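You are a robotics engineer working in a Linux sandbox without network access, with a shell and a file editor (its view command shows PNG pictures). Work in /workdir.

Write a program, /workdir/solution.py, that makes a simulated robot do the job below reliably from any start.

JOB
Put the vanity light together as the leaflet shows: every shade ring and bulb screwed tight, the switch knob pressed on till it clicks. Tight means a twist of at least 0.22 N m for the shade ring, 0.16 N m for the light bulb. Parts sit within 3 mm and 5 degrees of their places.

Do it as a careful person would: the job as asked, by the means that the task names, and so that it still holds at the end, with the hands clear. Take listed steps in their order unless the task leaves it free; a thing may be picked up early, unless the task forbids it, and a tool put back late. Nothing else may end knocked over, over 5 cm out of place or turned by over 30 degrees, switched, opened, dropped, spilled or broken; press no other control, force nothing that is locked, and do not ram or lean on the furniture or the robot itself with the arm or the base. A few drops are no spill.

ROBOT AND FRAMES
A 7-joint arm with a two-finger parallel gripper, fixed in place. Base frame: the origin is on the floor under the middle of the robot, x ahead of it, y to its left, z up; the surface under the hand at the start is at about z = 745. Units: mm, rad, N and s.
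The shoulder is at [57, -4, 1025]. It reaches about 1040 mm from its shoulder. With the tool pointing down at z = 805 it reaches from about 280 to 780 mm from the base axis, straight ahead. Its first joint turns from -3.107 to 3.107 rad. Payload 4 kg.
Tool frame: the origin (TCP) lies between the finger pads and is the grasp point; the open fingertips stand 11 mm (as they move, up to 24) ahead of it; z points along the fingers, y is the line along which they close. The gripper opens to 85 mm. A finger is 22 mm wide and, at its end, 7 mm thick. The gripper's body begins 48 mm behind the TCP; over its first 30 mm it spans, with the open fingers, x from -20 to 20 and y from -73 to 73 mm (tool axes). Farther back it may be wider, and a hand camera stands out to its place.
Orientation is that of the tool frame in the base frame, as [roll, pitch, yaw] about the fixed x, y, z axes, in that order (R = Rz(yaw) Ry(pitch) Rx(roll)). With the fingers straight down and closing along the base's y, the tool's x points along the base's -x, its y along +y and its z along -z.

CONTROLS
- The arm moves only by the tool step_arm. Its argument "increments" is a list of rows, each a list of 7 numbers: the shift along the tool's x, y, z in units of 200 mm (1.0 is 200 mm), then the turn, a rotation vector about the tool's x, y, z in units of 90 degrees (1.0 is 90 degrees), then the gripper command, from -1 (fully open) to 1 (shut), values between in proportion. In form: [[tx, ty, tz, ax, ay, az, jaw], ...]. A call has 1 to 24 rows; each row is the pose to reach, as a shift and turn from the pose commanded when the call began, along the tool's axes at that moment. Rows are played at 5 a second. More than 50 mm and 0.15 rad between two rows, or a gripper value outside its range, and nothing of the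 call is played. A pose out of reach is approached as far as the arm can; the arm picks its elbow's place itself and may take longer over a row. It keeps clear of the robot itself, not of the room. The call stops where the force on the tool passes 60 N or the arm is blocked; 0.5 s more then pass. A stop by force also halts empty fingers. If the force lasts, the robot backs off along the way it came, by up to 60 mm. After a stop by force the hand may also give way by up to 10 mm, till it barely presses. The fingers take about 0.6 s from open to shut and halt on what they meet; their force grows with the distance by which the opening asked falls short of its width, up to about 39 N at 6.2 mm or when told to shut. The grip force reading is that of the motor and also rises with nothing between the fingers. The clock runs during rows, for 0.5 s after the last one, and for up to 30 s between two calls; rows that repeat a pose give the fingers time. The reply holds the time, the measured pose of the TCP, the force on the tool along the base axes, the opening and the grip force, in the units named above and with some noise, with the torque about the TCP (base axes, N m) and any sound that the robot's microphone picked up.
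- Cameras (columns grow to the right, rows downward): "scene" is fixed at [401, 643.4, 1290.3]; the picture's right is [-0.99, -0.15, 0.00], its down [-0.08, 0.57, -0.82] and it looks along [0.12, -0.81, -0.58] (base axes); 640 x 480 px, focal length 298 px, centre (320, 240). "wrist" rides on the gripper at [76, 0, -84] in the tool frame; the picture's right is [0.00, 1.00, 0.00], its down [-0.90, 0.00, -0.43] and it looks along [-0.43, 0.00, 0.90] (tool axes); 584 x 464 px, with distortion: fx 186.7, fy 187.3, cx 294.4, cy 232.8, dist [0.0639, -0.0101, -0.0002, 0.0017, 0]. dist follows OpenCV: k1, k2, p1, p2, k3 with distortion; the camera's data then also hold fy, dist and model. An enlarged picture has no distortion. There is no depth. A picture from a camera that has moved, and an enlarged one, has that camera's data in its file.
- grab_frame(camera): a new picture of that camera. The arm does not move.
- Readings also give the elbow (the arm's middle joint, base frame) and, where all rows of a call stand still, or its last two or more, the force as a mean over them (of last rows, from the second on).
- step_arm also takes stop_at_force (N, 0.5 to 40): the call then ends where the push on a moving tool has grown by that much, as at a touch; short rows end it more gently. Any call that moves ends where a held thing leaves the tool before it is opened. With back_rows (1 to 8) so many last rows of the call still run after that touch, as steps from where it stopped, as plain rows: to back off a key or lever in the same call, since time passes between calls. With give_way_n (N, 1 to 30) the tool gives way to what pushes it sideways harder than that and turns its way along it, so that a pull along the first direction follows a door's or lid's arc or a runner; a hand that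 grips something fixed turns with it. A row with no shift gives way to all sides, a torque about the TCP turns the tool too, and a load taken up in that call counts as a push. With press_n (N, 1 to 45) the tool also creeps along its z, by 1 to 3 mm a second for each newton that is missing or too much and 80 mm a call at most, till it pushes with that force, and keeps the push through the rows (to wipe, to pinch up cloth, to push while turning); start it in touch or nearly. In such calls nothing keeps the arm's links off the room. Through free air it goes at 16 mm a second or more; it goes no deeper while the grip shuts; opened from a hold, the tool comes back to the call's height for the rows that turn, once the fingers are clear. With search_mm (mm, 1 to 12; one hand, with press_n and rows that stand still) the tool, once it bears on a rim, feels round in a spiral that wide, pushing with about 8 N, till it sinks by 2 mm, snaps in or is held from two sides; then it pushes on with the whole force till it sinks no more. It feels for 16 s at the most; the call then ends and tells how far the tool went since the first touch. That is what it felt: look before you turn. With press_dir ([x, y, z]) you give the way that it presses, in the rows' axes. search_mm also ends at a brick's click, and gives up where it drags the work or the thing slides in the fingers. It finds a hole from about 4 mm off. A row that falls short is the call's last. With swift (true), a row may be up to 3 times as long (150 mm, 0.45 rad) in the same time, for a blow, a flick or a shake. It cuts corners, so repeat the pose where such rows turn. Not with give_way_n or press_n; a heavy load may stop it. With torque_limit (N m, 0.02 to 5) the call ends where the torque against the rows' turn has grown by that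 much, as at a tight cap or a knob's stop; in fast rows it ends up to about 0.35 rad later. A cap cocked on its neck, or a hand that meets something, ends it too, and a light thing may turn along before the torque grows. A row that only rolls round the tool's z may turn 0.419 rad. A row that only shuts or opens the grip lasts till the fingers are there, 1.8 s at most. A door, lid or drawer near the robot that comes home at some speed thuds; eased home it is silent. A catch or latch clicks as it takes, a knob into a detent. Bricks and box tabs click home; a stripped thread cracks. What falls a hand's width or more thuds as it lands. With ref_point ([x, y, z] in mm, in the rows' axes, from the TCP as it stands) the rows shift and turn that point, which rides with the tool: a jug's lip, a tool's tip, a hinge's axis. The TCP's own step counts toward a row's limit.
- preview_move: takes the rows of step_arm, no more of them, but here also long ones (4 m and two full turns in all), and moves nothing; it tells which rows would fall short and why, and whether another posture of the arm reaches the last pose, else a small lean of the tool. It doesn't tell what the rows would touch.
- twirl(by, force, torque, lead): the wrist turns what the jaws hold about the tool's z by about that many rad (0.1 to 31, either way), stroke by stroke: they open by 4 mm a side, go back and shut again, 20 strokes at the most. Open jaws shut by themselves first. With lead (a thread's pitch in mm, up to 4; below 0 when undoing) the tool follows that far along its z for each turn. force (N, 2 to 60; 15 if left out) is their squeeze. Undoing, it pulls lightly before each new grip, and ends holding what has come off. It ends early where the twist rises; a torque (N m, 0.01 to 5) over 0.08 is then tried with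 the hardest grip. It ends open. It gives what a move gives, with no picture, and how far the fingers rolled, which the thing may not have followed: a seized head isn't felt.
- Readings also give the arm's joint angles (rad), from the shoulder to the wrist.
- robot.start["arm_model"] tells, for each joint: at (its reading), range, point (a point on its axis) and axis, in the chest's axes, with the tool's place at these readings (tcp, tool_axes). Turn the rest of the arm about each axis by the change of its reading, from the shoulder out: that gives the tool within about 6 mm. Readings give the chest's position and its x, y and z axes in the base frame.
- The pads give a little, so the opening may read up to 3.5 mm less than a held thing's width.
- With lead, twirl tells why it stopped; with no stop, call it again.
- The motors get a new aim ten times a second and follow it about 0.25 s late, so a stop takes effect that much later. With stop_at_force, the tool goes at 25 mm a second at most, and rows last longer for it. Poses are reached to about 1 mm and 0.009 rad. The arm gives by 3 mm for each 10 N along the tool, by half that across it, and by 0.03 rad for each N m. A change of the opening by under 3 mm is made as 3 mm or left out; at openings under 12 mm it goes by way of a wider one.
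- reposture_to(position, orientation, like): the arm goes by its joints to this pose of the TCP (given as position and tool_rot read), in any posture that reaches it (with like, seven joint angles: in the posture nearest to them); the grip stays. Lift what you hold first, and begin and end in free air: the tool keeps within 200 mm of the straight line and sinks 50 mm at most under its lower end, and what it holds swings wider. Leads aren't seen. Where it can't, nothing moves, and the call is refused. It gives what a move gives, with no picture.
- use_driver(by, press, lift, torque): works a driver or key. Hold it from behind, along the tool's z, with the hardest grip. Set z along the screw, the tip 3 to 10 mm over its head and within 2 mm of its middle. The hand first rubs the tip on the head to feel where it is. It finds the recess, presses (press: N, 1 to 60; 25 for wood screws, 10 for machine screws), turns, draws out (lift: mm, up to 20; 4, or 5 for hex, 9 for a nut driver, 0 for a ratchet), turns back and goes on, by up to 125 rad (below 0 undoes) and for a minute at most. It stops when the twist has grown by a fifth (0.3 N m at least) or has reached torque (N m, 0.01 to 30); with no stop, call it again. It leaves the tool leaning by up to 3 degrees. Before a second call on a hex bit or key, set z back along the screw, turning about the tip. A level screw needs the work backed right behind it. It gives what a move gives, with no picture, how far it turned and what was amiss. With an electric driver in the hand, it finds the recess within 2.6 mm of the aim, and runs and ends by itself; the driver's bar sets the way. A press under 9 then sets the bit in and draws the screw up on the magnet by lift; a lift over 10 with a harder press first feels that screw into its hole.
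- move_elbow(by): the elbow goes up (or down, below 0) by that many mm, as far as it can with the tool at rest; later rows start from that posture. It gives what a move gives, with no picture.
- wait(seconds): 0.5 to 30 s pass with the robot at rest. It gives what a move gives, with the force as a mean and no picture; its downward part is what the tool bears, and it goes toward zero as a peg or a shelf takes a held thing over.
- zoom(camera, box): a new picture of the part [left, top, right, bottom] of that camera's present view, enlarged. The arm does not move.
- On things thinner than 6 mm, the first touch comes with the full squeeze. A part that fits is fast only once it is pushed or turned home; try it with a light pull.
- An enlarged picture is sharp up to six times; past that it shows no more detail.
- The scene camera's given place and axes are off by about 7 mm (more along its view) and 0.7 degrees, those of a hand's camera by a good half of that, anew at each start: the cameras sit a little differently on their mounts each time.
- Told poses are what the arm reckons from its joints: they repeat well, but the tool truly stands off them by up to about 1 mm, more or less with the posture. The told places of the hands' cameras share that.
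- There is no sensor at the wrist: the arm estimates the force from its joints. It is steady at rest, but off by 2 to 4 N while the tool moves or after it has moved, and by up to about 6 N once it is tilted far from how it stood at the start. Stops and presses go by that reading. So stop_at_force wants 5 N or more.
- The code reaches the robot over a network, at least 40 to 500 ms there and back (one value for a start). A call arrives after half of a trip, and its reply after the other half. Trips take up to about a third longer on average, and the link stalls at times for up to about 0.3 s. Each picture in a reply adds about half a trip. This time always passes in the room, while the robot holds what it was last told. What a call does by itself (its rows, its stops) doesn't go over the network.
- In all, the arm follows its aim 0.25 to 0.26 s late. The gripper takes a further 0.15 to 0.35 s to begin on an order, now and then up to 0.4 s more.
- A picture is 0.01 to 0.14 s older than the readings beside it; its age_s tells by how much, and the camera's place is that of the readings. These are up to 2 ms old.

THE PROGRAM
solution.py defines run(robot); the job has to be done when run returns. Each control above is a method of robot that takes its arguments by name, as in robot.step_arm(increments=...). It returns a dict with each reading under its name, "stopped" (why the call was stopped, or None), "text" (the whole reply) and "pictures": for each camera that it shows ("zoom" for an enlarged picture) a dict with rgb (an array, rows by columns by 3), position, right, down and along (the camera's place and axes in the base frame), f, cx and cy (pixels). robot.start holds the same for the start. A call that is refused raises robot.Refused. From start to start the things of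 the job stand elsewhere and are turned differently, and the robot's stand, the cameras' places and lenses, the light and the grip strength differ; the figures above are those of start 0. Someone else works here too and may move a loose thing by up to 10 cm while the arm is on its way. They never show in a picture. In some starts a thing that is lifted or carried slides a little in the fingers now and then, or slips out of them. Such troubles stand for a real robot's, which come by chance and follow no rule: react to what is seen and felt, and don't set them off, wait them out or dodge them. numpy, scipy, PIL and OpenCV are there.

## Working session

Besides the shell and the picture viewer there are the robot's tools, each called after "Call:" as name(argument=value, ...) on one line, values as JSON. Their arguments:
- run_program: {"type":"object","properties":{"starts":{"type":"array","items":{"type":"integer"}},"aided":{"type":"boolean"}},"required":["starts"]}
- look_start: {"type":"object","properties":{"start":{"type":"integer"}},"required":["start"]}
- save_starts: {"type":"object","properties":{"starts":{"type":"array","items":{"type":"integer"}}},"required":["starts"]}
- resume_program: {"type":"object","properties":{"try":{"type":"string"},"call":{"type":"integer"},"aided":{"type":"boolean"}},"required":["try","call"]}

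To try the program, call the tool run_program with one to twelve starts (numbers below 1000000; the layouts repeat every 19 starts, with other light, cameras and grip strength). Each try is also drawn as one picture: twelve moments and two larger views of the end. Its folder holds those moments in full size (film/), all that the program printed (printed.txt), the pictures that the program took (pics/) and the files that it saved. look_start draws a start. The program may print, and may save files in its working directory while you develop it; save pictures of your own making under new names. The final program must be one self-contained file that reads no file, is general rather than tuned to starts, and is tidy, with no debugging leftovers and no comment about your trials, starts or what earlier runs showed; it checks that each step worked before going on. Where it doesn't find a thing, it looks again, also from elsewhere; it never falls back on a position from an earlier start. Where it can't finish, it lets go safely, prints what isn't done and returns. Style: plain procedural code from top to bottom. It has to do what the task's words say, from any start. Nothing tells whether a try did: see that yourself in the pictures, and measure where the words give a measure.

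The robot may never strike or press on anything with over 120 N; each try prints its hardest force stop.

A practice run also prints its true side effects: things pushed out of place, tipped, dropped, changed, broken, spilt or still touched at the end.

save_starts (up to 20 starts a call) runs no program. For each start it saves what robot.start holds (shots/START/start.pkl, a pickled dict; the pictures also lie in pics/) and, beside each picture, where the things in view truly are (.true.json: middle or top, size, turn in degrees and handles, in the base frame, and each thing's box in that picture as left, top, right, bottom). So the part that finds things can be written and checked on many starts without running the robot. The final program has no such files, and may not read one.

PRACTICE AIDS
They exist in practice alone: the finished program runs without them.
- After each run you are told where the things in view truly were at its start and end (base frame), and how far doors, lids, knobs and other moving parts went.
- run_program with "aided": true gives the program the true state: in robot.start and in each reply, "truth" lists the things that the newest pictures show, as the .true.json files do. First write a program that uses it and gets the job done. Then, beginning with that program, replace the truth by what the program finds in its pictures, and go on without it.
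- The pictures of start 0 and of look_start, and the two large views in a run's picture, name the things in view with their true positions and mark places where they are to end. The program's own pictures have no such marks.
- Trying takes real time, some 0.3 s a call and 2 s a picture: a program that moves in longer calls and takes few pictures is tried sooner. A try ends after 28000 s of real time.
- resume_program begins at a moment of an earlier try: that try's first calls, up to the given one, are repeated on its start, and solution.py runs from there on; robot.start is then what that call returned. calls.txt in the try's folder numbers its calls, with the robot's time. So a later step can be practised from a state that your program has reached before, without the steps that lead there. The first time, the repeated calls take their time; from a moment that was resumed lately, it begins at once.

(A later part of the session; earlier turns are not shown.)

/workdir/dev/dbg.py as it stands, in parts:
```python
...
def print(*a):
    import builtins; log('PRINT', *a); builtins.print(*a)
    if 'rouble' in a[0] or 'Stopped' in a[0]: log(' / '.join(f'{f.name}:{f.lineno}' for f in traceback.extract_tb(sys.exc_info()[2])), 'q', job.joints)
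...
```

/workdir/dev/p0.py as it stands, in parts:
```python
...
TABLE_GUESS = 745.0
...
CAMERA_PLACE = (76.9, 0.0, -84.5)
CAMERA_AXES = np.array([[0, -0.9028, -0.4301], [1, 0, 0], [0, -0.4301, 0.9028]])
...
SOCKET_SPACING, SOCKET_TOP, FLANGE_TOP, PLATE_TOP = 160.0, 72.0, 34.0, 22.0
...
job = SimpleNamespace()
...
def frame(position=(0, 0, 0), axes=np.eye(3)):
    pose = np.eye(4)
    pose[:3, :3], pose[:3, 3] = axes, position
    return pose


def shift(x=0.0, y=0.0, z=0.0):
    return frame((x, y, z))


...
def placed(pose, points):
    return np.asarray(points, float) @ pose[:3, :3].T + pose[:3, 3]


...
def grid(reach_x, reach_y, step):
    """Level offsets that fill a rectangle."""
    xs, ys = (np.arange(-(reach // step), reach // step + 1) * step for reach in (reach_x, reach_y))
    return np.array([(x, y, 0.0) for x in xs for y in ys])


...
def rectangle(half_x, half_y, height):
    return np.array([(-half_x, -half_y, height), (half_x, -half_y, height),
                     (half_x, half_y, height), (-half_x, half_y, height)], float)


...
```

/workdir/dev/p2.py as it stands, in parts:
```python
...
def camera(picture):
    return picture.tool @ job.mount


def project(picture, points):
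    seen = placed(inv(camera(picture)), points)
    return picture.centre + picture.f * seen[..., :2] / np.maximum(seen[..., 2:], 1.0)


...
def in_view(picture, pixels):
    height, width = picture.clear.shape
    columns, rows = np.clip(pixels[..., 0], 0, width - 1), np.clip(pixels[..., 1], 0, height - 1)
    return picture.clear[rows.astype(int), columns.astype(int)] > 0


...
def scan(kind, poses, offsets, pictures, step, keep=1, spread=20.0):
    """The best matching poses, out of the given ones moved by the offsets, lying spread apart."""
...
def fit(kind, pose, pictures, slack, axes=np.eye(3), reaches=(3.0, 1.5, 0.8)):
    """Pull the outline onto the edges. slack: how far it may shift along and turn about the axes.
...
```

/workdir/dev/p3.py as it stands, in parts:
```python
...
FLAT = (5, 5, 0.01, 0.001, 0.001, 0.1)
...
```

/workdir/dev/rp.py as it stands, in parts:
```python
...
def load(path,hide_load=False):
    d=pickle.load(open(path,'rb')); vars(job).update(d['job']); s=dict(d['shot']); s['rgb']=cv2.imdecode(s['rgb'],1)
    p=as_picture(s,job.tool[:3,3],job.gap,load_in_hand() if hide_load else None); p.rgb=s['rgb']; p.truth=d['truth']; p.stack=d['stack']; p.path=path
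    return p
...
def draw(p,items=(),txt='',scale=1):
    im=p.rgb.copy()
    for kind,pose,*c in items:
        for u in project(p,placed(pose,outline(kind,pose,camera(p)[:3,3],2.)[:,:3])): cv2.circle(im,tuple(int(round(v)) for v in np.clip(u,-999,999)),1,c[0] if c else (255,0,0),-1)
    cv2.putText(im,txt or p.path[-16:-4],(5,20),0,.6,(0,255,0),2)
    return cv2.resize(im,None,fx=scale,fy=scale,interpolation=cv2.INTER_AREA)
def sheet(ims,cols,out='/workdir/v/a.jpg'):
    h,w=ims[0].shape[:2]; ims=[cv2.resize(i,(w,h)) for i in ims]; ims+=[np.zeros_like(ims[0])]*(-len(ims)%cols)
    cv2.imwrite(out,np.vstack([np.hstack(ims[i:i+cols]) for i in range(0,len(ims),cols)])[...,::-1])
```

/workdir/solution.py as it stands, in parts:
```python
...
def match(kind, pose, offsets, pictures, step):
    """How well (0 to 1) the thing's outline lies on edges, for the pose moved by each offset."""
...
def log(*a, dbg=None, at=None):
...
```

```bash
cd /workdir; grep -B6 -A6 "PRINT Trouble" runs/033_start123/log.txt | cut -c1-200; echo; grep -B6 -A6 "PRINT Trouble" runs/033_start111/log.txt | cut -c1-200; echo; head -5 runs/033_start107/log.txt | cut -c1-200; grep -l "bar cannot be found" runs/0[23]*/log.txt; cat dev/p3.py
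```

```text
[87 152s] steep 13 39
[87 152s] bring shade [(9.0, array([792., 661.]), 0), (0.4, array([ 521., -170.]), 2), (0.5, array([536., 660.]), 0)]
[92 159s] confirm shade 0.89 [-0.15  0.55 -0.66] | true-est [0.9 0.8 0.8] tilt 0 est 0
[92 159s] confirm shade 0.88 [-0.01  0.04 -0.01] | true-est [0.9 0.8 0.8] tilt 0 est 0
[95 161s] plan shade pick [ -0.23 473.01 796.66  -0.34  -0.08   0.23] place [  0.16 616.07 831.08  -0.32  -0.14   0.42] hold [-20.   0.   0.] 81.82
[97 165s] confirm shade 0.91 [0.68 0.03 1.15] | true-est [ 0.2  0.7 -0.3] tilt 0 est 0
[101 176s] PRINT Trouble: the fingers did not close on the shade (gap 0.0).
[101 176s] attempt:1737 / next_step:1844 / next_step:1727 / bring:1560 / pick_up:1344 q [0.274, 0.745, 0.422, 1.801, 0.122, 0.63, -0.052]
[106 185s] track [0, 1, 2]
[106 185s]    bar [0.19 0.06] 0.04 100.03
[106 185s] steep 13 39
[106 185s] bring shade [(9.0, array([792., 661.]), 0), (0.5, array([ 522., -170.]), 2), (0.5, array([536., 660.]), 0)]
[109 190s] confirm ring 0.72 [0.45 0.15 0.05] | true-est [-0.3  1.   0.3] tilt 0 est 0

[107 207s] bring shade [(0.4, array([527., 597.]), 0), (10.0, array([793., 602.]), 0), (0.4, array([ 376., -191.]), 2)]
[110 212s] confirm shade 0.88 [-0.12  0.01  0.06] | true-est [-0.5  0.  -0.3] tilt 0 est 0
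[110 212s] confirm shade 0.89 [-0.01  0.01 -0.01] | true-est [-0.5  0.  -0.3] tilt 0 est 0
[113 214s] plan shade pick [ -0.41 405.15 797.77  -0.27   0.22  -0.68] place [  0.12 540.52 831.64  -0.28   0.21  -0.64] hold [-20.   0.   0.] 81.82
[115 217s] confirm shade 0.92 [ 0.02 -0.14 -0.16] | true-est [-0.5  0.2 -0.1] tilt 0 est 0
[118 225s]   >> step_arm stopped in row 7: the force on the tool changed by as much as was aske None [439.1, -158.4, 821.2] [0.3, -0.2, 1.2] 30.1
[118 225s] PRINT Trouble: the fingers met something on their way to the shade.
[118 225s] attempt:1737 / next_step:1844 / next_step:1727 / bring:1560 / pick_up:1339 q [0.047, 0.737, 0.429, 1.703, -0.037, 1.0, -0.745]
[123 236s] track [0, 1, 2]
[123 236s]    bar [-0.24 -0.11] 0.01 99.91
[123 236s] steep 11 58
[123 236s] bring shade [(0.4, array([527., 597.]), 0), (10.0, array([793., 602.]), 0), (0.5, array([ 375., -191.]), 2)]
[126 241s] confirm shade 0.93 [ 0.32 -0.44  0.2 ] | true-est [ 0.1  0.4 -0.4] tilt 0 est 0

[22 37s] PRINT Trouble: the lamp bar cannot be found.
[22 37s] attempt:1737 / next_step:1844 / next_step:1720 / get_bearings:1252 q [0.278, -0.12, 1.045, 1.848, 0.234, 0.717, -0.202]
[62 110s] stem {0: 0.8656716417910447, 2: 0.12121212121212122} 744.99 [ 74.59   0.27 -83.07]
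[62 110s]    candidate holder 0.86 [410. 140. 745.] 0.0
[62 110s]    candidate knob 0.81 [472. 141. 756.] 0.0
runs/033_start107/log.txt


# ---------------------------------------------------------------- finding the things

UPRIGHT, LYING, INVERTED = 0, 1, 2
FLAT = (5, 5, 0.01, 0.001, 0.001, 0.1)
LEVEL = (4, 4, 4, 0.001, 0.001, 0.001)
HOLD_SLACK = {'knob': (0.3, 0.4, 3, 0.005, 0.005, 0.005), 'shade': (3, 0.5, 3, 0.01, 0.06, 0.01),
              'ring': (3, 0.5, 3, 0.01, 0.06, 0.01), 'bulb': (3, 0.5, 3, 0.03, 0.06, 0.03)}
SCAN_STEP = {'knob': 3.0, 'ring': 3.0, 'bulb': 3.0, 'shade': 6.0, 'holder': 8.0}
SURE = {'knob': 0.62, 'ring': 0.6, 'mounted ring': 0.62, 'bulb': 0.62, 'globe': 0.6, 'shade': 0.45, 'holder': 0.55}
FOOTPRINT = {'knob': 18, 'ring': 28, 'bulb': 28, 'shade': 55, 'holder': 60}


def socket_pose(index):
    return job.bar @ shift((index - 1) * SOCKET_SPACING, 0, SOCKET_TOP)


def stem_pose():
    return job.bar @ shift(STEM_ALONG, 0, STEM_TOP)


def place_pose(kind, index, height):
    """The pose of a part on its socket or stem, with its origin at this height over the table."""
    return job.bar @ shift(STEM_ALONG if kind == 'knob' else (index - 1) * SOCKET_SPACING, 0, height)


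def on_lamp(kind):
    """The numbers of the places that hold a part of this kind."""
    return [part.socket for part in job.parts if part.kind == kind and part.socket is not None]


def move_bar(pose):
    for part in job.parts:
        if part.socket is not None:
            part.pose = pose @ inv(job.bar) @ part.pose
    job.bar = pose


def sighting(index, picture, pose):
    """A socket's number, the tool's pose, and the socket's place in the camera's own frame."""
    return index, picture.tool, placed(inv(camera(picture)), pose[:3, 3])


def find_bar(pictures):
    """Find three evenly spaced sockets, or the bulbs in them. Gives the bar's pose and the sightings."""
    marks = [('socket', SOCKET_TOP)] + ([('globe', PARTS['bulb'].home)] if on_lamp('bulb') else [])
    seen = []
    for picture, (kind, height) in product(pictures, marks):
        level, spots = shift(z=job.table + height), grid(650, 650, 3.0)
        spots = spots[norm(spots, axis=1) < 650] + camera(picture)[:3, 3] * [1, 1, 0]
        for margin in rectangle(22, 22, 0):
            spots = spots[in_view(picture, project(picture, placed(level, spots + margin)))]
        for pose in scan(kind, [level], spots, [picture], 3.0, keep=6, spread=35):
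            pose, score = fit(kind, pose, [picture], FLAT)
            if score > 0.45:
                seen.append((picture, pose, score))
    best, bar, sightings = 0.0, None, []
    for (_, first, _), (_, last, _) in combinations(seen, 2):
        along = last[:3, 3] - first[:3, 3]
        if abs(norm(along) - 2 * SOCKET_SPACING) > 20:
            continue
        pose = shift(*first[:2, 3] + along[:2] / 2, job.table) @ turn(z=np.arctan2(along[1], along[0]))
        groups = [[s for s in seen if apart(s[1], pose @ shift(k * SOCKET_SPACING)) < 18] for k in (-1, 0, 1)]
        merit = np.prod([sum(s[2] ** 2 for s in group) for group in groups])
        if merit > best:
            best, bar = merit, pose
            sightings = [sighting(index, *s[:2]) for index, group in enumerate(groups) for s in group]
    return bar, sightings


def track_bar(pictures):
    """Correct the bar's pose by its sockets, or the bulbs in them. Tells whether it is about where it was."""
    seen = {}
    for index in range(3):
        kind, expected = 'mouth', socket_pose(index)
        if index in on_lamp('bulb'):
            kind, expected = 'globe', place_pose('bulb', index, PARTS['bulb'].home)
        for pose in scan(kind, [expected], grid(20, 20, 2), pictures, 2.0):
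            pose, score = fit(kind, pose, pictures, FLAT)
            if score > 0.5:
                seen[index] = pose[:2, 3]
    log('track', sorted(seen))
    if len(seen) < 2:
        return False
    along, middle = np.polyfit((np.array(list(seen)) - 1) * SOCKET_SPACING, list(seen.values()), 1)
    pose = shift(*middle, job.table) @ turn(z=np.arctan2(along[1], along[0]))
    log('   bar', pose[:2, 3] - job.bar[:2, 3], np.degrees(heading(inv(job.bar) @ pose)), norm(along) * 100)
    if abs(norm(along) - 1) > 0.025:
        return False
    move_bar(pose)
    return True


def calibrate(sightings, slack):
    """Work out from sightings of the sockets where the camera sits (about slack from its told place), and the bar."""
    told, bar = frame(CAMERA_PLACE, CAMERA_AXES), shift(z=TABLE_GUESS - job.bar[2, 3]) @ job.bar

    def misses(change):
        job.mount = told @ shift(*change[:3]) @ turn(*change[3:6] / 500)
        job.bar = bar @ shift(*change[6:9]) @ turn(z=change[9] / 300)
        errors = []
        for index, tool, point in sightings:
            expected = placed(inv(tool @ job.mount), socket_pose(index)[:3, 3])
            errors.extend((expected * point[2] / expected[2] - point)[:2] / (0.15 + point[2] / 2000))
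            errors.append((expected[2] - point[2]) * (point[2] < 280))
        return np.r_[change[:3] / slack, change[3:6] / 4, change[8] / 2, 2 * np.arcsinh(np.array(errors) / 2)]

    misses(least_squares(misses, np.zeros(10), loss='soft_l1', f_scale=2).x)
    job.table = job.bar[2, 3]


def support(points):
    """Height over the table of what lies under these points: the bar's plate, the holder or the table."""
    heights = PLATE_TOP * (off_plate(placed(inv(job.bar), points)) < 0)
    if not job.holder.lost:
        heights = heights + HOLDER_TOP * (np.abs(placed(inv(job.holder.pose), points)[..., :2]) < (105, 30)).all(axis=-1)
    return heights


def resting(kind, yaw, posture=UPRIGHT, lean=0.0):
    """A thing at rest on the table's origin, leaning on something by that angle. An upright bulb is sunk as in the holder."""
    pose = turn(z=yaw) @ turn(y=posture * (radians(78) if kind == 'bulb' else pi / 2) + lean)
    lowest = placed(pose, surface(kind))[:, 2].min() if kind in PROFILES else 0
    return shift(z=job.table - lowest - HOLDER_DEPTH * (kind == 'bulb' and posture == UPRIGHT)) @ pose


def stance(pose):
    return UPRIGHT if pose[2, 2] > 0.7 else INVERTED if pose[2, 2] < -0.7 else LYING


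def leaning(kind, pose):
    """The angle by which a thing is propped up from the way it would rest on flat ground."""
    angle = np.arccos(np.clip(pose[2, 2], -1, 1)) - np.arccos(resting(kind, 0, stance(pose))[2, 2])
    return angle if abs(angle) > 0.2 and kind in PROFILES else 0.0


def at_rest(kind, pose):
    """The resting pose that is nearest to this one."""
    lean = leaning(kind, pose)
    yaw = np.arctan2(pose[1, 2], pose[0, 2]) if stance(pose) == LYING or lean else heading(pose)
    return shift(*pose[:2, 3], support(pose[:3, 3]) * (kind != 'holder' and not lean)) @ resting(kind, yaw, stance(pose), lean)


def resting_poses(kind, posture=UPRIGHT):
    """The different ways in which a thing can rest on the table's origin."""
    yaws = {'shade': range(0, 60, 10), 'holder': range(0, 180, 9)}.get(kind, [0])
    if posture == LYING:
        yaws = {'bulb': range(0, 360, 10), 'ring': range(0, 180, 15), 'knob': range(0, 360, 15)}[kind]
    return [resting(kind, yaw, posture) for yaw in radians(yaws)]


def leaning_poses(kind):
    """The ways in which a thing can rest on the table's origin when it is propped up on an edge."""
    leans = (15, 27, 39) if kind == 'bulb' else (-70, -53, -36, -19)
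    return [resting(kind, yaw, LYING, lean) for yaw in radians(range(0, 360, 15)) for lean in radians(leans)]


def right_colour(kind, pose, pictures):
    """The knob is darker than what lies round it, a globe is brighter, a toppled ring is yellower than the table."""
    grey, yellow = np.ones(3), np.array([1.0, 0.0, -1.0])
    if kind in ('knob', 'bulb'):
        radius = 12 if kind == 'knob' else GLOBE
        ratios = (tone(pictures, pose[:3, 3] + circle(radius * 0.4, radius * 0.4, 2)[:, :3], grey)
                  / tone(pictures, pose[:3, 3] + circle(radius * 1.7, 0, 4)[:, :3], grey))
        margins = 0.86 - ratios if kind == 'knob' else ratios - 1.015
    elif kind == 'ring' and tilt(pose) > 0.2 and support(pose[:3, 3]) == 0:
        margins = (tone(pictures, placed(pose, surface(kind)), yellow, 70)
                   - np.maximum(tone(pictures, pose[:3, 3] + circle(42, 0, 4)[:, :3], yellow, 50), 0) - 0.04)
    else:
        return True
    return np.isfinite(margins).any() and np.nanmedian(margins) > 0


def settle(kind, pose, pictures):
    """Fit a thing that rests about here. Gives its pose and how sure that is (0 to 1)."""
    pose = at_rest(kind, pose)
    if kind == 'bulb' and stance(pose) == UPRIGHT:
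        pose, score = fit('globe', pose, pictures, (4, 4, 1, 0.001, 0.001, 0.001))
    else:
        rise, pitch = (1.5, 0.1) if leaning(kind, pose) else (0.3, 0.03 if kind == 'bulb' else 0.001)
        pose, score = fit(kind, pose, pictures, (5, 5, rise, 0.001, pitch, 0.1), turn(z=heading(pose))[:3, :3], (5, 3, 1.5, 0.8))
    return pose, score * right_colour(kind, pose, pictures)


def open_spots(thing, middle, reach):
    """Places within reach (in the bar's axes) of middle where a thing may rest: flat ones with their heights, and by an edge."""
    spots = placed(frame(middle[:3, 3] * [1, 1, 0], job.bar[:3, :3]), grid(*reach, SCAN_STEP[thing.kind]))
    if job.leaflet is not None:
        behind, across, _ = placed(inv(job.leaflet), spots).T
        spots = spots[(behind < 5) | (np.abs(across) > 210)]
    for other in job.parts:
        if other is not thing and not other.lost and thing.kind != 'holder':
            spots = spots[norm(spots[:, :2] - other.pose[:2, 3], axis=1) > FOOTPRINT[other.kind]]
    if thing.kind == 'holder':
        return spots, spots[:0]
    margin = 0.5 * FOOTPRINT[thing.kind]
    on_table = support(spots[:, None] + circle(margin, 0, margin)[:, :3]).max(axis=1) == 0
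    on_plate = (off_plate(placed(inv(job.bar), spots)) < -margin) & thing.fell
    by_edge = (support(spots) == 0) & (support(spots[:, None] + circle(2.2 * margin, 0, margin)[:, :3]).max(axis=1) > 0)
    return np.vstack([spots[on_table], spots[on_plate] + [0, 0, PLATE_TOP]]), spots[by_edge]


def candidates(thing, pictures, middle, reach, count):
    """Rough poses at which the pictures show something like this thing."""
    kind, step = thing.kind, SCAN_STEP[thing.kind]
    spots, by_edge = open_spots(thing, middle, reach)
    if kind == 'bulb':
        lying = resting_poses(kind, LYING) + leaning_poses(kind) * (thing.searches > 0)
        globes = scan('globe', lying[:1], spots, pictures, step, count + 6, 30)
        poses = [pose for globe in globes
                 for pose in scan(kind, lying, grid(2, 2, 2) + globe[:3, 3] - lying[0][:3, 3], pictures, 2.0)]
        holes = [] if job.holder.lost else [job.holder.pose @ shift(x) for x in (-75, 0, 75)]
        taken = [other.pose for other in job.parts if other is not thing and not other.lost]
        return poses + [pose for hole in holes if apart(hole, middle) < max(reach) and all(apart(hole, t) > 20 for t in taken)
                        for pose in scan('globe', [at_rest(kind, hole)], grid(6, 6, 2), pictures, 2.0)]
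    poses = scan(kind, resting_poses(kind), spots, pictures, step, count + 3, 30)
    if thing.fell and kind != 'shade':
        poses += scan(kind, resting_poses(kind, LYING), spots, pictures, step, count + 3, 30)
    if thing.fell and kind == 'ring':
        poses += scan(kind, leaning_poses(kind), by_edge, pictures, step, count + 3, 30)
    return poses


def search(thing, pictures, middle, reach, count=1):
    """Up to count poses, best first, of things like this one that are not yet accounted for."""
    def doubt(pose):
        return 0.3 * sum(apart(pose, other) < 25 for other in job.doubted) + 0.05 * (leaning(kind, pose) != 0)

    kind, found = thing.kind, []
    fits = [settle(kind, pose, pictures) for pose in candidates(thing, pictures, middle, reach, count)]
    for pose, score in sorted(fits, key=lambda f: doubt(f[0]) - f[1]):
        log('   candidate', kind, round(score, 2), pose[:3, 3].round(), round(tilt(pose), 1)) if score > 0.35 and count == 1 else None
        if score > SURE[kind] and all(apart(pose, other) > 1.5 * FOOTPRINT[kind] for other in found):
            found.append(pose)
    return found[:count]


def confirm(thing, pictures):
    """Tell whether a loose thing is still where it was, and correct its pose if so."""
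    pose, score = settle(thing.kind, thing.pose, pictures)
    log('confirm', thing.kind, round(score, 2), pose[:3, 3] - thing.pose[:3, 3], at=(thing.kind, pose))
    if score > SURE[thing.kind]:
        thing.pose = pose
    return score > SURE[thing.kind]


def relocate(thing, pictures, reach):
    """Find a loose thing within reach of where it was last. Tells whether it is there."""
    for pose in search(thing, pictures, thing.pose, (reach, reach)):
        log('relocate', thing.kind, pose[:3, 3] - thing.pose[:3, 3], at=(thing.kind, pose))
        other_end = thing.kind == 'ring' and pose[:3, 2] @ thing.pose[:3, 2] < 0
        thing.pose, thing.lost = pose @ turn(x=pi * other_end), False
        return True
    return False


def find_leaflet(pictures):
    """The leaflet stands behind the bar. Its pose: the middle of its lower edge, x toward its back."""
    behind = job.bar @ turn(z=np.sign(placed(inv(job.bar), job.shoulder)[1]) * -pi / 2)
    poses = [frame((0, 0, job.table), (behind @ turn(z=yaw))[:3, :3]) for yaw in radians(np.arange(-24, 25, 2))]
    spots = placed(behind, grid(120, 240, 8.0) + [190, 0, 0]) * [1, 1, 0]
    fits = [fit('leaflet', pose, pictures, FLAT, reaches=(8, 5, 3))
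            for pose in scan('leaflet', poses, spots, pictures, 8.0, 3, 15)]
    pose, score = max(fits, key=lambda f: f[1], default=(None, 0))
    return pose if score > 0.3 else None
```

```bash
cd /workdir; sed -n '/^97 /,/^110 /p' runs/033_start123/trace.txt | cut -c1-330; echo; sed -n '/^115 /,/^127 /p' runs/033_start111/trace.txt | cut -c1-330; echo; sed -n 1,26p runs/033_start107/trace.txt | grep -v "^ " | cut -c1-250
```

```text
97 164.6 zoom take_picture<picture_of<pick_up<bring {'camera': 'wrist', 'box': [231, 114, 457, 294]} rows 0 p None F None T None gap None ff None q None None None
    bar [694, 207, 781] -87 0; shade [793, 663, 775] 145 0; shade [537, 661, 775] -141 0; shade [522, -169, 775] -180 0; ring [565, 469, 760] -158 0; bulb [455, 462, 765] 15 79; ring [467, 323, 760] -86 0; bulb [497, 233, 765] -99 79; ring [423, 108, 760] 4 0; bulb [663, -153, 765] 139 79; knob [707, -44, 783] 76 0; holder [510,
98 166.5 step_arm play<follow<pick_up<bring {} rows 5 p [521.4, -86.2, 854.4] F [-2.3, 0.1, 0.3] T [0.03, -0.36, 0.1] gap 30.4 ff 0.1 q [0.335, 0.637, 0.442, 1.765, 0.138, 0.78, -0.059] None None
99 170.3 step_arm play<feel_way<pick_up<bring {'stop_at_force': 8.0} rows 16 p [521.2, -96.1, 825.6] F [-0.6, -0.5, 0.0] T [0.08, 0.01, 0.04] gap 30.4 ff 0.0 q [0.3, 0.684, 0.429, 1.798, 0.129, 0.691, -0.052] None None
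100 174.0 step_arm play<feel_way<pick_up<bring {'stop_at_force': 8.0} rows 15 p [521.8, -107.7, 797.3] F [-1.0, 1.5, -0.1] T [-0.18, -0.09, 0.04] gap 30.4 ff 0.0 q [0.272, 0.747, 0.422, 1.801, 0.122, 0.63, -0.052] None None
101 175.8 step_arm play<set_fingers<pick_up<bring {} rows 4 p [521.8, -107.6, 797.4] F [-1.0, 1.5, -0.1] T [-0.16, -0.09, 0.04] gap 0.0 ff 23.0 q [0.274, 0.745, 0.422, 1.801, 0.122, 0.63, -0.052] None None
102 177.9 step_arm play<set_fingers<get_hand_free<attempt {} rows 4 p [521.8, -107.6, 797.4] F [-1.1, 1.5, -0.1] T [-0.16, -0.09, 0.06] gap 20.0 ff 0.1 q [0.274, 0.745, 0.422, 1.801, 0.122, 0.63, -0.052] None None
103 180.4 step_arm play<follow<withdraw<get_hand_free {} rows 9 p [521.6, -88.3, 849.2] F [-1.2, -0.2, -1.1] T [-0.14, -0.07, 0.09] gap 20.0 ff 0.1 q [0.326, 0.648, 0.436, 1.766, 0.138, 0.771, -0.068] None None
105 184.9 step_arm play<follow<overlook<check_bar {} rows 16 p [609.0, 211.1, 1015.8] F [1.0, -0.3, 0.7] T [-0.19, 0.14, 0.01] gap 85.1 ff 0.1 q [0.442, 0.63, 0.161, 1.075, -0.106, 1.353, 0.072] None None
106 184.9 zoom take_picture<picture_of<overlook<check_bar {'camera': 'wrist', 'box': [148, 7, 477, 268]} rows 0 p None F None T None gap None ff None q None None None
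    bar [694, 207, 781] -87 0; shade [793, 663, 775] 145 0; shade [537, 661, 775] -141 0; shade [552, -106, 775] -179 0; ring [565, 469, 760] -158 0; bulb [455, 462, 765] 15 79; ring [467, 323, 760] -86 0; bulb [497, 233, 765] -99 79; ring [423, 108, 760] 4 0; bulb [663, -153, 765] 139 79; knob [707, -44, 783] 76 0; holder [510,
108 189.6 step_arm play<follow<overlook<look_round {} rows 16 p [386.3, 503.4, 1014.6] F [1.1, 0.4, -0.6] T [-0.06, 0.01, 0.07] gap 85.1 ff 0.1 q [0.953, 0.37, -0.056, 1.674, 0.044, 0.524, -0.033] None None
109 189.6 zoom take_picture<picture_of<overlook<look_round {'camera': 'wrist', 'box': [206, 75, 415, 241]} rows 0 p None F None T None gap None ff None q None None None
    bar [694, 207, 781] -87 0; shade [793, 663, 775] 145 0; shade [537, 661, 775] -141 0; shade [552, -106, 775] -179 0; ring [565, 469, 760] -158 0; bulb [455, 462, 765] 15 79; ring [467, 323, 760] -86 0; bulb [497, 233, 765] -99 79; ring [423, 108, 760] 4 0; bulb [663, -153, 765] 139 79; knob [707, -44, 783] 76 0
110 192.2 step_arm play<set_fingers<pick_up<bring {} rows 4 p [386.4, 503.3, 1014.5] F [1.0, 0.4, -0.6] T [-0.07, 0.01, 0.08] gap 29.9 ff 0.0 q [0.953, 0.372, -0.056, 1.672, 0.042, 0.524, -0.033] None None

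115 217.3 zoom take_picture<picture_of<pick_up<bring {'camera': 'wrist', 'box': [239, 120, 465, 300]} rows 0 p None F None T None gap None ff None q None None None
    bar [565, 170, 781] -90 0; shade [794, 601, 775] 29 0; shade [527, 597, 775] -103 0; shade [375, -191, 775] 58 0; ring [418, 432, 760] 89 0; bulb [357, 27, 765] 35 79; ring [433, 240, 760] -5 0; bulb [663, -203, 765] 100 79; ring [405, 360, 760] 82 0; bulb [776, -50, 765] -41 79; knob [565, -82, 783] 115 0; holder [410, 40, 
116 219.4 step_arm play<follow<pick_up<bring {} rows 5 p [449.3, -152.8, 853.9] F [0.8, 1.1, -0.3] T [-0.12, 0.25, -0.14] gap 30.1 ff 0.2 q [0.056, 0.695, 0.436, 1.646, -0.033, 1.101, -0.75] None None
117 223.1 step_arm play<feel_way<pick_up<bring {'stop_at_force': 8.0} rows 15 p [440.8, -157.0, 825.8] F [-0.1, 0.4, 0.7] T [0.1, 0.1, 0.02] gap 30.1 ff 0.1 q [0.051, 0.73, 0.431, 1.696, -0.035, 1.014, -0.747] None None
118 225.2 step_arm play<feel_way<pick_up<bring {'stop_at_force': 8.0} rows 16 p [439.1, -158.4, 821.2] F [0.3, -0.2, 1.2] T [0.15, 0.06, 0.15] gap 30.1 ff 0.2 q [0.047, 0.737, 0.429, 1.703, -0.037, 1.0, -0.745] stopped in row 7: the force on the tool changed by as much as was asked; the commanded pose now lies on the row's line,
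119 227.1 step_arm play<set_fingers<get_hand_free<attempt {} rows 4 p [439.2, -158.4, 821.2] F [0.2, -0.1, 0.1] T [0.14, 0.05, 0.15] gap 40.0 ff 0.0 q [0.047, 0.737, 0.429, 1.705, -0.037, 0.998, -0.745] None None
120 229.5 step_arm play<follow<withdraw<get_hand_free {} rows 8 p [455.3, -150.1, 872.7] F [1.2, -0.5, -0.9] T [-0.09, 0.24, -0.3] gap 40.0 ff 0.0 q [0.073, 0.675, 0.443, 1.609, -0.019, 1.157, -0.759] None None
122 236.0 step_arm play<follow<overlook<check_bar {} rows 22 p [480.7, 173.8, 1015.8] F [1.6, -0.9, 0.6] T [0.34, -0.03, -0.09] gap 84.8 ff 0.0 q [0.358, 0.314, -0.045, 1.583, 0.019, 1.154, -0.021] None None
123 236.0 zoom take_picture<picture_of<overlook<check_bar {'camera': 'wrist', 'box': [150, 10, 477, 270]} rows 0 p None F None T None gap None ff None q None None None
    bar [565, 170, 781] -90 0; shade [794, 601, 775] 29 0; shade [527, 597, 775] -103 0; shade [410, -226, 775] 58 0; ring [418, 432, 760] 89 0; bulb [357, 27, 765] 35 79; ring [433, 240, 760] -5 0; bulb [663, -203, 765] 100 79; ring [405, 360, 760] 82 0; bulb [776, -50, 765] -41 79; knob [565, -82, 783] 115 0; holder [410, 40, 
125 241.1 step_arm play<follow<overlook<look_round {} rows 16 p [404.2, 491.9, 1016.0] F [1.7, -0.3, 0.6] T [0.27, 0.2, 0.23] gap 84.8 ff 0.1 q [0.801, 0.463, -0.243, 1.454, 0.164, 0.838, -0.119] None None
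126 241.1 zoom take_picture<picture_of<overlook<look_round {'camera': 'wrist', 'box': [196, 63, 436, 254]} rows 0 p None F None T None gap None ff None q None None None
    bar [565, 170, 781] -90 0; shade [794, 601, 775] 29 0; shade [527, 597, 775] -103 0; shade [410, -226, 775] 58 0; ring [418, 432, 760] 89 0; bulb [357, 27, 765] 35 79; ring [433, 240, 760] -5 0; bulb [663, -203, 765] 100 79; ring [405, 360, 760] 82 0; bulb [776, -50, 765] -41 79; knob [565, -82, 783] 115 0
127 243.6 step_arm play<set_fingers<pick_up<bring {} rows 4 p [404.2, 491.9, 1016.1] F [1.6, -0.2, 0.5] T [0.26, 0.18, 0.22] gap 29.5 ff 0.0 q [0.801, 0.463, -0.243, 1.454, 0.164, 0.838, -0.119] None None

1 7.9 reposture_to reposture<survey<get_bearings<next_step {'position': [112.98577836482488, 376.4018661217968, 1130.0], 'like': [1.4311699866353502, 0.15653547432245152, 0.0, 1.4172984297824334, -0.0, 1.5677587494849086, 1.882496248806897e-17], 'ori
2 9.2 step_arm play<follow<reposture<survey {} rows 3 p [113.7, 376.5, 1130.3] F [0.3, -0.4, 0.4] T [0.07, 0.01, -0.04] gap 85.3 ff 0.0 q [1.384, 0.159, -0.052, 1.414, 0.009, 1.569, -0.002] None None
3 10.6 step_arm play<follow<survey<get_bearings {} rows 3 p [112.7, 376.4, 1129.0] F [0.1, 0.1, 0.5] T [0.0, -0.02, -0.04] gap 85.3 ff 0.1 q [1.386, 0.159, -0.052, 1.417, 0.01, 1.566, -0.005] None None
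4 10.6 zoom take_picture<survey<get_bearings<next_step {'camera': 'wrist', 'box': [146, 20, 438, 252]} rows 0 p None F None T None gap None ff None q None None None
5 13.3 step_arm play<follow<survey<get_bearings {} rows 8 p [128.0, 475.8, 1130.0] F [0.9, -1.5, 2.0] T [-0.01, 0.04, 0.04] gap 85.3 ff 0.0 q [1.346, -0.03, -0.075, 1.819, -0.014, 0.703, 0.012] None None
6 13.3 zoom take_picture<survey<get_bearings<next_step {'camera': 'wrist', 'box': [146, 20, 438, 252]} rows 0 p None F None T None gap None ff None q None None None
7 16.5 step_arm play<follow<survey<get_bearings {} rows 10 p [308.7, 285.8, 1129.9] F [-0.1, 0.4, -0.5] T [0.06, -0.08, -0.01] gap 85.3 ff 0.1 q [1.047, 0.148, 0.241, 1.428, -0.038, 1.567, 0.044] None None
8 16.5 zoom take_picture<survey<get_bearings<next_step {'camera': 'wrist', 'box': [146, 20, 438, 252]} rows 0 p None F None T None gap None ff None q None None None
9 19.3 step_arm play<follow<survey<get_bearings {} rows 8 p [375.3, 362.7, 1130.1] F [0.8, -0.8, 0.0] T [0.15, 0.0, 0.09] gap 85.3 ff 0.1 q [1.056, -0.038, 0.194, 1.831, 0.017, 0.696, -0.014] None None
10 19.3 zoom take_picture<survey<get_bearings<next_step {'camera': 'wrist', 'box': [146, 20, 438, 252]} rows 0 p None F None T None gap None ff None q None None None
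11 22.4 step_arm play<follow<survey<get_bearings {} rows 10 p [425.7, 105.2, 1130.0] F [0.1, -0.5, -0.8] T [0.05, 0.07, 0.01] gap 85.3 ff 0.0 q [0.75, 0.164, 0.581, 1.431, -0.087, 1.573, 0.108] None None
12 22.4 zoom take_picture<survey<get_bearings<next_step {'camera': 'wrist', 'box': [146, 20, 438, 252]} rows 0 p None F None T None gap None ff None q None None None
13 25.2 step_arm play<follow<survey<get_bearings {} rows 8 p [521.3, 132.5, 1130.0] F [-0.8, -0.2, 0.3] T [0.1, -0.12, -0.1] gap 85.3 ff 0.1 q [0.801, -0.052, 0.503, 1.836, 0.051, 0.705, -0.04] None None
14 25.2 zoom take_picture<survey<get_bearings<next_step {'camera': 'wrist', 'box': [146, 20, 438, 252]} rows 0 p None F None T None gap None ff None q None None None
15 28.3 step_arm play<follow<survey<get_bearings {} rows 10 p [423.6, -110.9, 1129.3] F [1.2, -0.3, 0.3] T [0.03, 0.15, 0.02] gap 85.3 ff 0.1 q [0.414, 0.192, 0.906, 1.442, -0.157, 1.58, 0.183] None None
16 28.3 zoom take_picture<survey<get_bearings<next_step {'camera': 'wrist', 'box': [146, 20, 438, 252]} rows 0 p None F None T None gap None ff None q None None None
17 31.1 step_arm play<follow<survey<get_bearings {} rows 8 p [519.1, -140.1, 1129.5] F [-0.6, 2.7, -2.2] T [-0.46, -0.25, -0.17] gap 85.3 ff 0.1 q [0.546, -0.077, 0.796, 1.847, 0.113, 0.702, -0.087] None None
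18 31.1 zoom take_picture<survey<get_bearings<next_step {'camera': 'wrist', 'box': [146, 20, 438, 252]} rows 0 p None F None T None gap None ff None q None None None
```

```bash
cd /workdir; cat > dev/y23.py <<'E'
exec(open('/workdir/dev/rp.py').read())
for run in ('033_start107','032_start107'):
    pics=[load(f'/workdir/runs/{run}/z{n:03d}.pkl') for n in range(4,23,2)]
    job.mount, job.table = frame(CAMERA_PLACE, CAMERA_AXES), TABLE_GUESS
    ims=[]
    for picture in pics:
        kind,height='socket',SOCKET_TOP
        level, spots = shift(z=job.table + height), grid(650, 650, 3.0)
        spots = spots[norm(spots, axis=1) < 650] + camera(picture)[:3, 3] * [1, 1, 0]
        for margin in rectangle(22, 22, 0):
            spots = spots[in_view(picture, project(picture, placed(level, spots + margin)))]
        fs=[fit(kind, pose, [picture], FLAT) for pose in scan(kind, [level], spots, [picture], 3.0, keep=6, spread=35)]
        print(run,picture.path[-8:],[(p[:2,3].round().tolist(),round(s,2)) for p,s in fs if s>0.25])
        ims.append(draw(picture,[('socket',p) for p,s in fs if s>0.3]))
    if run[2]=='3': sheet(ims[2:8],3)
E
python3 dev/y23.py; cat dev/p2.py
```

```text
033_start107 z004.pkl [([348.0, 441.0], 0.48), ([358.0, 345.0], 0.38), ([113.0, 297.0], 0.27), ([106.0, 363.0], 0.37)]
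033_start107 z006.pkl [([431.0, 707.0], 0.41), ([395.0, 940.0], 0.3), ([426.0, 522.0], 0.37), ([409.0, 882.0], 0.3)]
033_start107 z008.pkl [([380.0, 335.0], 0.55), ([568.0, 275.0], 0.64), ([371.0, 427.0], 0.51)]
033_start107 z010.pkl [([448.0, 510.0], 0.6), ([569.0, 435.0], 0.74), ([465.0, 695.0], 0.38), ([775.0, 395.0], 0.4), ([755.0, 355.0], 0.45), ([690.0, 648.0], 0.35)]
033_start107 z012.pkl [([570.0, 274.0], 0.76), ([531.0, -92.0], 0.36), ([569.0, 112.0], 0.42), ([398.0, 313.0], 0.52), ([368.0, 225.0], 0.25), ([580.0, 41.0], 0.29)]
033_start107 z014.pkl [([569.0, 436.0], 0.74), ([567.0, 269.0], 0.52), ([1024.0, 307.0], 0.53), ([1027.0, 144.0], 0.62), ([890.0, 189.0], 0.45)]
033_start107 z016.pkl [([370.0, 144.0], 0.31), ([567.0, 92.0], 0.34), ([472.0, 104.0], 0.28), ([531.0, -134.0], 0.48)]
033_start107 z018.pkl []
033_start107 z020.pkl [([513.0, -171.0], 0.35), ([554.0, -262.0], 0.32), ([262.0, -252.0], 0.28)]
033_start107 z022.pkl [([250.0, -687.0], 0.28), ([235.0, -652.0], 0.34), ([374.0, -693.0], 0.36), ([366.0, -552.0], 0.36), ([346.0, -618.0], 0.39), ([373.0, -645.0], 0.25)]
032_start107 z004.pkl [([349.0, 441.0], 0.44), ([357.0, 342.0], 0.47), ([110.0, 360.0], 0.32)]
032_start107 z006.pkl [([428.0, 710.0], 0.43), ([424.0, 525.0], 0.41)]
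032_start107 z008.pkl [([379.0, 333.0], 0.53), ([568.0, 275.0], 0.6), ([372.0, 426.0], 0.55), ([353.0, 250.0], 0.28)]
032_start107 z010.pkl [([447.0, 510.0], 0.57), ([569.0, 435.0], 0.73), ([465.0, 695.0], 0.38), ([775.0, 393.0], 0.35), ([751.0, 356.0], 0.44), ([734.0, 321.0], 0.41)]
032_start107 z012.pkl [([571.0, 274.0], 0.76), ([571.0, 113.0], 0.63), ([535.0, -93.0], 0.33), ([395.0, 313.0], 0.47), ([581.0, 42.0], 0.26)]
032_start107 z014.pkl [([569.0, 436.0], 0.71), ([569.0, 273.0], 0.51), ([1020.0, 307.0], 0.47), ([1027.0, 144.0], 0.59), ([889.0, 191.0], 0.46)]
032_start107 z016.pkl [([370.0, 145.0], 0.34), ([566.0, 93.0], 0.33), ([473.0, 104.0], 0.27), ([580.0, 5.0], 0.28), ([534.0, -137.0], 0.48)]
032_start107 z018.pkl []
032_start107 z020.pkl [([514.0, -170.0], 0.35), ([295.0, -261.0], 0.27), ([266.0, -296.0], 0.32), ([291.0, -195.0], 0.31)]
032_start107 z022.pkl [([231.0, -662.0], 0.37), ([252.0, -694.0], 0.26), ([374.0, -693.0], 0.35), ([266.0, -729.0], 0.28), ([366.0, -552.0], 0.35)]


# ---------------------------------------------------------------- seeing

def as_picture(shot, tool_position, gap, load=None):
    axes = np.column_stack([shot['right'], shot['down'], shot['along']])
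    smooth = cv2.GaussianBlur(np.sqrt(shot['rgb'].astype(np.float32) / 255), (0, 0), 0.9)
    picture = SimpleNamespace(smooth=smooth, f=shot['f'], centre=np.array([shot['cx'], shot['cy']]), maps={},
                              tool=frame(tool_position, Rotation.from_matrix(axes @ CAMERA_AXES.T).as_matrix()),
                              clear=np.zeros(smooth.shape[:2], np.uint8))
    picture.clear[3:-3, 3:-3] = 1
    hide_hand(picture, gap, load)
    return picture


def take_picture(box, load=None):
    reply = job.robot.zoom(camera='wrist', box=box)
    return as_picture(reply['pictures']['zoom'], job.tool[:3, 3], job.gap, load)


def picture_of(points, margin, load=None):
    """A picture from the hand's camera, enlarged to show these points and a margin round them."""
    lens = job.robot.start['pictures']['wrist']
    size = np.array(lens['rgb'].shape[1::-1])
    seen = placed(inv(job.tool @ job.mount), points)
    rays = seen[:, :2] / np.maximum(seen[:, 2:], 20)
    pixels = rays * (1 + lens['dist'][0] * np.minimum((rays ** 2).sum(axis=1, keepdims=True), 2)) * lens['f']
    low, high = pixels.min(axis=0), pixels.max(axis=0)
    span = size * np.clip(((high - low + 2 * margin * lens['f'] / max(seen[:, 2].mean(), 20)) / size).max(), 1 / 6, 1)
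    corner = np.clip((low + high - span) / 2 + [lens['cx'], lens['cy']], 0, size - span)
    return take_picture([int(round(v)) for v in (*corner, *(corner + span))], load)


def camera(picture):
    return picture.tool @ job.mount


def project(picture, points):
    seen = placed(inv(camera(picture)), points)
    return picture.centre + picture.f * seen[..., :2] / np.maximum(seen[..., 2:], 1.0)


def hide(picture, points):
    """Leave the part of the picture that these points span out of all matching."""
    hull = cv2.convexHull(np.clip(project(picture, points), -9000, 9000).astype(np.int32))
    cv2.fillConvexPoly(picture.clear, hull, 0)
    cv2.polylines(picture.clear, [hull], True, 0, 7)


def hide_hand(picture, gap, load):
    for box in corners(hand_boxes(round(gap))[[0, 1, 2, 4, 5, 6, 13]]):
        hide(picture, placed(picture.tool, box))
    if load is not None:
        hide(picture, placed(picture.tool @ load[1], hiding_points(load[0])))


def pixel_size(picture, pose):
    return norm(pose[:3, 3] - camera(picture)[:3, 3]) / picture.f


def in_view(picture, pixels):
    height, width = picture.clear.shape
    columns, rows = np.clip(pixels[..., 0], 0, width - 1), np.clip(pixels[..., 1], 0, height - 1)
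    return picture.clear[rows.astype(int), columns.astype(int)] > 0


def sample(picture, pixels):
    pixels = pixels.astype(np.float32)
    return cv2.remap(picture.smooth, pixels[..., 0], pixels[..., 1], cv2.INTER_LINEAR,
                     borderMode=cv2.BORDER_REPLICATE)


def edge_pixels(picture, pose, edges):
    """Where the edges fall in the picture, and their normals there."""
    pixels = project(picture, placed(pose, edges[:, :3]))
    along = unit(project(picture, placed(pose, edges[:, :3] + 0.1 * edges[:, 3:])) - pixels)
    return pixels, np.column_stack([-along[:, 1], along[:, 0]])


def edge_maps(picture, shrink, slack):
    """For each of eight directions, how clearly (0 to 255) an edge runs so within slack pixels."""
    if (shrink, slack) not in picture.maps:
        image = cv2.resize(picture.smooth, None, fx=1 / shrink, fy=1 / shrink, interpolation=cv2.INTER_AREA)
        dx, dy = cv2.Sobel(image, -1, 1, 0) / 8, cv2.Sobel(image, -1, 0, 1) / 8
        across = [norm(dx * np.cos(a) + dy * np.sin(a), axis=2) for a in np.arange(8) * pi / 8]
        near = cv2.getStructuringElement(cv2.MORPH_ELLIPSE, (2 * slack + 1,) * 2)
        maps = []
        for index in range(8):
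            strength = np.maximum(across[index] - 1.5 * across[(index + 4) % 8] - 0.003, 0)
            maps.append(cv2.GaussianBlur(cv2.dilate(strength / (strength + 0.012), near), (3, 3), 0.7))
        picture.maps[shrink, slack] = (255 * np.array(maps)).astype(np.uint8)
    return picture.maps[shrink, slack]


def match(kind, pose, offsets, pictures, step):
    """How well (0 to 1) the thing's outline lies on edges, for the pose moved by each offset."""
    total, count = np.zeros(len(offsets)), np.zeros(len(offsets))
    middle = shift(*offsets.mean(axis=0)) @ pose
    for picture in pictures:
        view = camera(picture)
        spread = placed(inv(view), pose[:3, 3] + offsets)
        if kind != 'leaflet' and not in_view(picture, project(picture, pose[:3, 3] + offsets[::7])).any():
            continue
        edges = outline(kind, middle, view[:3, 3], max(3.5, 1.2 * step))
        normals = edge_pixels(picture, middle, edges)[1]
        directions = np.round(np.arctan2(normals[:, 1], normals[:, 0]) * 8 / pi).astype(int) % 8
        size = pixel_size(picture, middle)
        shrink = max(1, int(0.5 * step / size))
        maps = edge_maps(picture, shrink, round(0.4 * step / size / shrink))
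        seen = (spread[:, None] + edges[:, :3] @ pose[:3, :3].T @ view[:3, :3]).astype(np.float32)
        pixels = seen[..., :2] * (picture.f / np.maximum(seen[..., 2:], 1)) + (picture.centre + 0.5).astype(np.float32)
        visible = in_view(picture, pixels)
        cells = np.where(visible[..., None], pixels / shrink, 0).astype(np.int32)
        rows, columns = np.minimum(cells[..., 1], maps.shape[1] - 1), np.minimum(cells[..., 0], maps.shape[2] - 1)
        total += (maps[directions, rows, columns] * visible).mean(axis=1) / 255
        count += visible.mean(axis=1)
    return total / np.maximum(count + 0.05, 0.4)


def scan(kind, poses, offsets, pictures, step, keep=1, spread=20.0):
    """The best matching poses, out of the given ones moved by the offsets, lying spread apart."""
    if len(offsets) == 0:
        return []
    tiles = np.unique((offsets - offsets.min(axis=0)) // 130, axis=0, return_inverse=True)[1].ravel()
    scores = np.zeros((len(poses), len(offsets)))
    for tile, (index, pose) in product(range(tiles.max() + 1), enumerate(poses)):
        scores[index, tiles == tile] = match(kind, pose, offsets[tiles == tile], pictures, step)
    which, best, found = scores.argmax(axis=0), scores.max(axis=0), []
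    while len(found) < keep and best.max() > 0.15:
        top = best.argmax()
        found.append(shift(*offsets[top]) @ poses[which[top]])
        best[norm(offsets - offsets[top], axis=1) < spread] = 0
    return found


def nearest_edges(picture, kind, pose, reach):
    """Pair the outline's points with the edges that the picture shows within reach of them."""
    size = pixel_size(picture, pose)
    edges = outline(kind, pose, camera(picture)[:3, 3], max(1.5, 2 * size))
    pixels, normals = edge_pixels(picture, pose, edges)
    shown = in_view(picture, pixels)
    span = max(1.5, reach / size)
    steps = np.arange(-np.ceil(span) - 1.5, np.ceil(span) + 2, 0.5)
    rays = np.clip(pixels[:, None] + normals[:, None] * steps[None, :, None], -99, 9999)
    stride = max(1.0, KNURL.get(kind, 0) / 3 / size)
    sideways = normals[:, None, ::-1] * [-stride, stride]
    left, middle, right = (sample(picture, rays + k * sideways) for k in (-1, 0, 1))
    colours = (left + middle + right) / 3
    across = norm(colours[:, 4:] - colours[:, :-4], axis=2) / 2
    lengthwise = norm(right - left, axis=2)[:, 3:-3] / (2 * stride)
    before, peak, after = across[:, :-2], across[:, 1:-1], across[:, 2:]
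    good = (peak >= before) & (peak > after) & (peak > 0.005) & (peak > 1.7 * lengthwise)
    merit = good * peak / (peak + 0.02) * np.exp(-(steps[3:-3] / span) ** 2)
    pick = np.arange(len(edges)), merit.argmax(axis=1)
    fine = 0.25 * (before[pick] - after[pick]) / np.minimum(before[pick] - 2 * peak[pick] + after[pick], -1e-9)
    found = pixels + normals * (steps[3:-3][pick[1]] + np.clip(fine, -0.5, 0.5))[:, None]
    real = good[pick] & shown
    return SimpleNamespace(picture=picture, points=edges[real, :3], found=found[real], normals=normals[real],
                           grain=max(1.0, (0.4 if kind in KNURL else 0.25) / size), shown=shown.sum(), whole=len(edges))


def fit(kind, pose, pictures, slack, axes=np.eye(3), reaches=(3.0, 1.5, 0.8)):
    """Pull the outline onto the edges. slack: how far it may shift along and turn about the axes.

    Gives the pose and the share of its outline that then lies on edges.
    """
    slack, change = np.array(slack, float), np.zeros(6)

    def moved(change):
        step = change * slack
        return shift(*axes @ step[:3]) @ turned_about(pose, turn(*axes @ step[3:]))

    def misses(change):
        now = moved(change)
        return np.concatenate([((project(p.picture, placed(now, p.points)) - p.found) * p.normals).sum(axis=1) / p.grain
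                               for p in pairs])

    for reach in reaches:
        pairs = [nearest_edges(picture, kind, moved(change), reach) for picture in pictures]
        pairs = [p for p in pairs if p.shown > 0.2 * p.whole]
        if sum(len(p.points) for p in pairs) < 10:
            return pose, 0.0
        pictures = [p.picture for p in pairs]
        width = max(0.6, reach / 3 / max(0.25, min(pixel_size(picture, pose) for picture in pictures)))
        for _ in range(3):
            miss = misses(change)
            slopes = np.column_stack([misses(change + nudge) - miss for nudge in np.eye(6) * 0.01]) / 0.01
            weighted = slopes.T / (width ** 2 + miss ** 2) / 4
            change -= np.linalg.solve(weighted @ slopes + np.eye(6), weighted @ miss + change)
    expected = max(sum(p.shown for p in pairs), 0.6 * pairs[0].whole)
    return moved(change), np.sum(np.abs(misses(change)) < 1.0) / expected


def tone(pictures, points, mix, percentile=50):
    """The level of a mix of the colours at these points of the room, for each picture (nan where few are in view)."""
    levels = []
    for picture in pictures:
        pixels = project(picture, points)
        pixels = pixels[in_view(picture, pixels)]
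        enough = len(pixels) > len(points) / 2
        levels.append(np.percentile(sample(picture, pixels[None]) @ mix, percentile) if enough else np.nan)
    return np.array(levels)
```

```bash
cd /workdir; cat dev/build.sh; cat > dev/final.py <<'E'
import re, ast, builtins, collections
src = ''.join(open(f'/workdir/dev/p{i}.py').read() for i in range(6))
src = ''.join(l for l in src.splitlines(True) if not re.match(r'\s*log\(', l))
assert 'log(' not in src
open('/workdir/solution.py', 'w').write(src)
tree = ast.parse(src)
loads = collections.Counter(n.id for n in ast.walk(tree) if isinstance(n, ast.Name) and isinstance(n.ctx, ast.Load))
top = set()
for node in tree.body:
    if isinstance(node, ast.FunctionDef): top.add(node.name)
    elif isinstance(node, (ast.Import, ast.ImportFrom)): top |= {a.asname or a.name for a in node.names}
    elif isinstance(node, ast.Assign): top |= {n.id for t in node.targets for n in ast.walk(t) if isinstance(n, ast.Name)}
print('unused top:', [n for n in top if not loads[n]])
for f in tree.body:
    if isinstance(f, ast.FunctionDef):
        st = {n.id for n in ast.walk(f) if isinstance(n, ast.Name) and isinstance(n.ctx, ast.Store)} | {a.arg for n in ast.walk(f) if isinstance(n, ast.arguments) for a in n.args + ([n.vararg] if n.vararg else []) + ([n.kwarg] if n.kwarg else [])} | {n.name for n in ast.walk(f) if isinstance(n, (ast.FunctionDef, ast.ExceptHandler)) and n is not f and n.name}
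        ld = {n.id for n in ast.walk(f) if isinstance(n, ast.Name) and isinstance(n.ctx, ast.Load)}
        if st - ld - {'_'}: print('unused in', f.name, st - ld - {'_'})
        if ld - st - top - set(dir(builtins)): print('UNDEFINED in', f.name, ld - st - top - set(dir(builtins)))
        if st & top: print('shadows in', f.name, st & top)
print(len(src.splitlines()), 'lines; longest', max(map(len, src.splitlines())), sum(len(l) > 120 for l in src.splitlines()), 'over 120')
E
python3 dev/final.py
```

```text
#!/bin/bash
cd /workdir/dev; cat p0.py p1.py p2.py p3.py p4.py p5.py dbg.py > ../solution.py; python3 -m pyflakes ../solution.py 2>/dev/null || python3 -c "import ast;ast.parse(open('../solution.py').read())"
unused top: ['run']
shadows in polygon {'corners'}
1759 lines; longest 131 26 over 120
```

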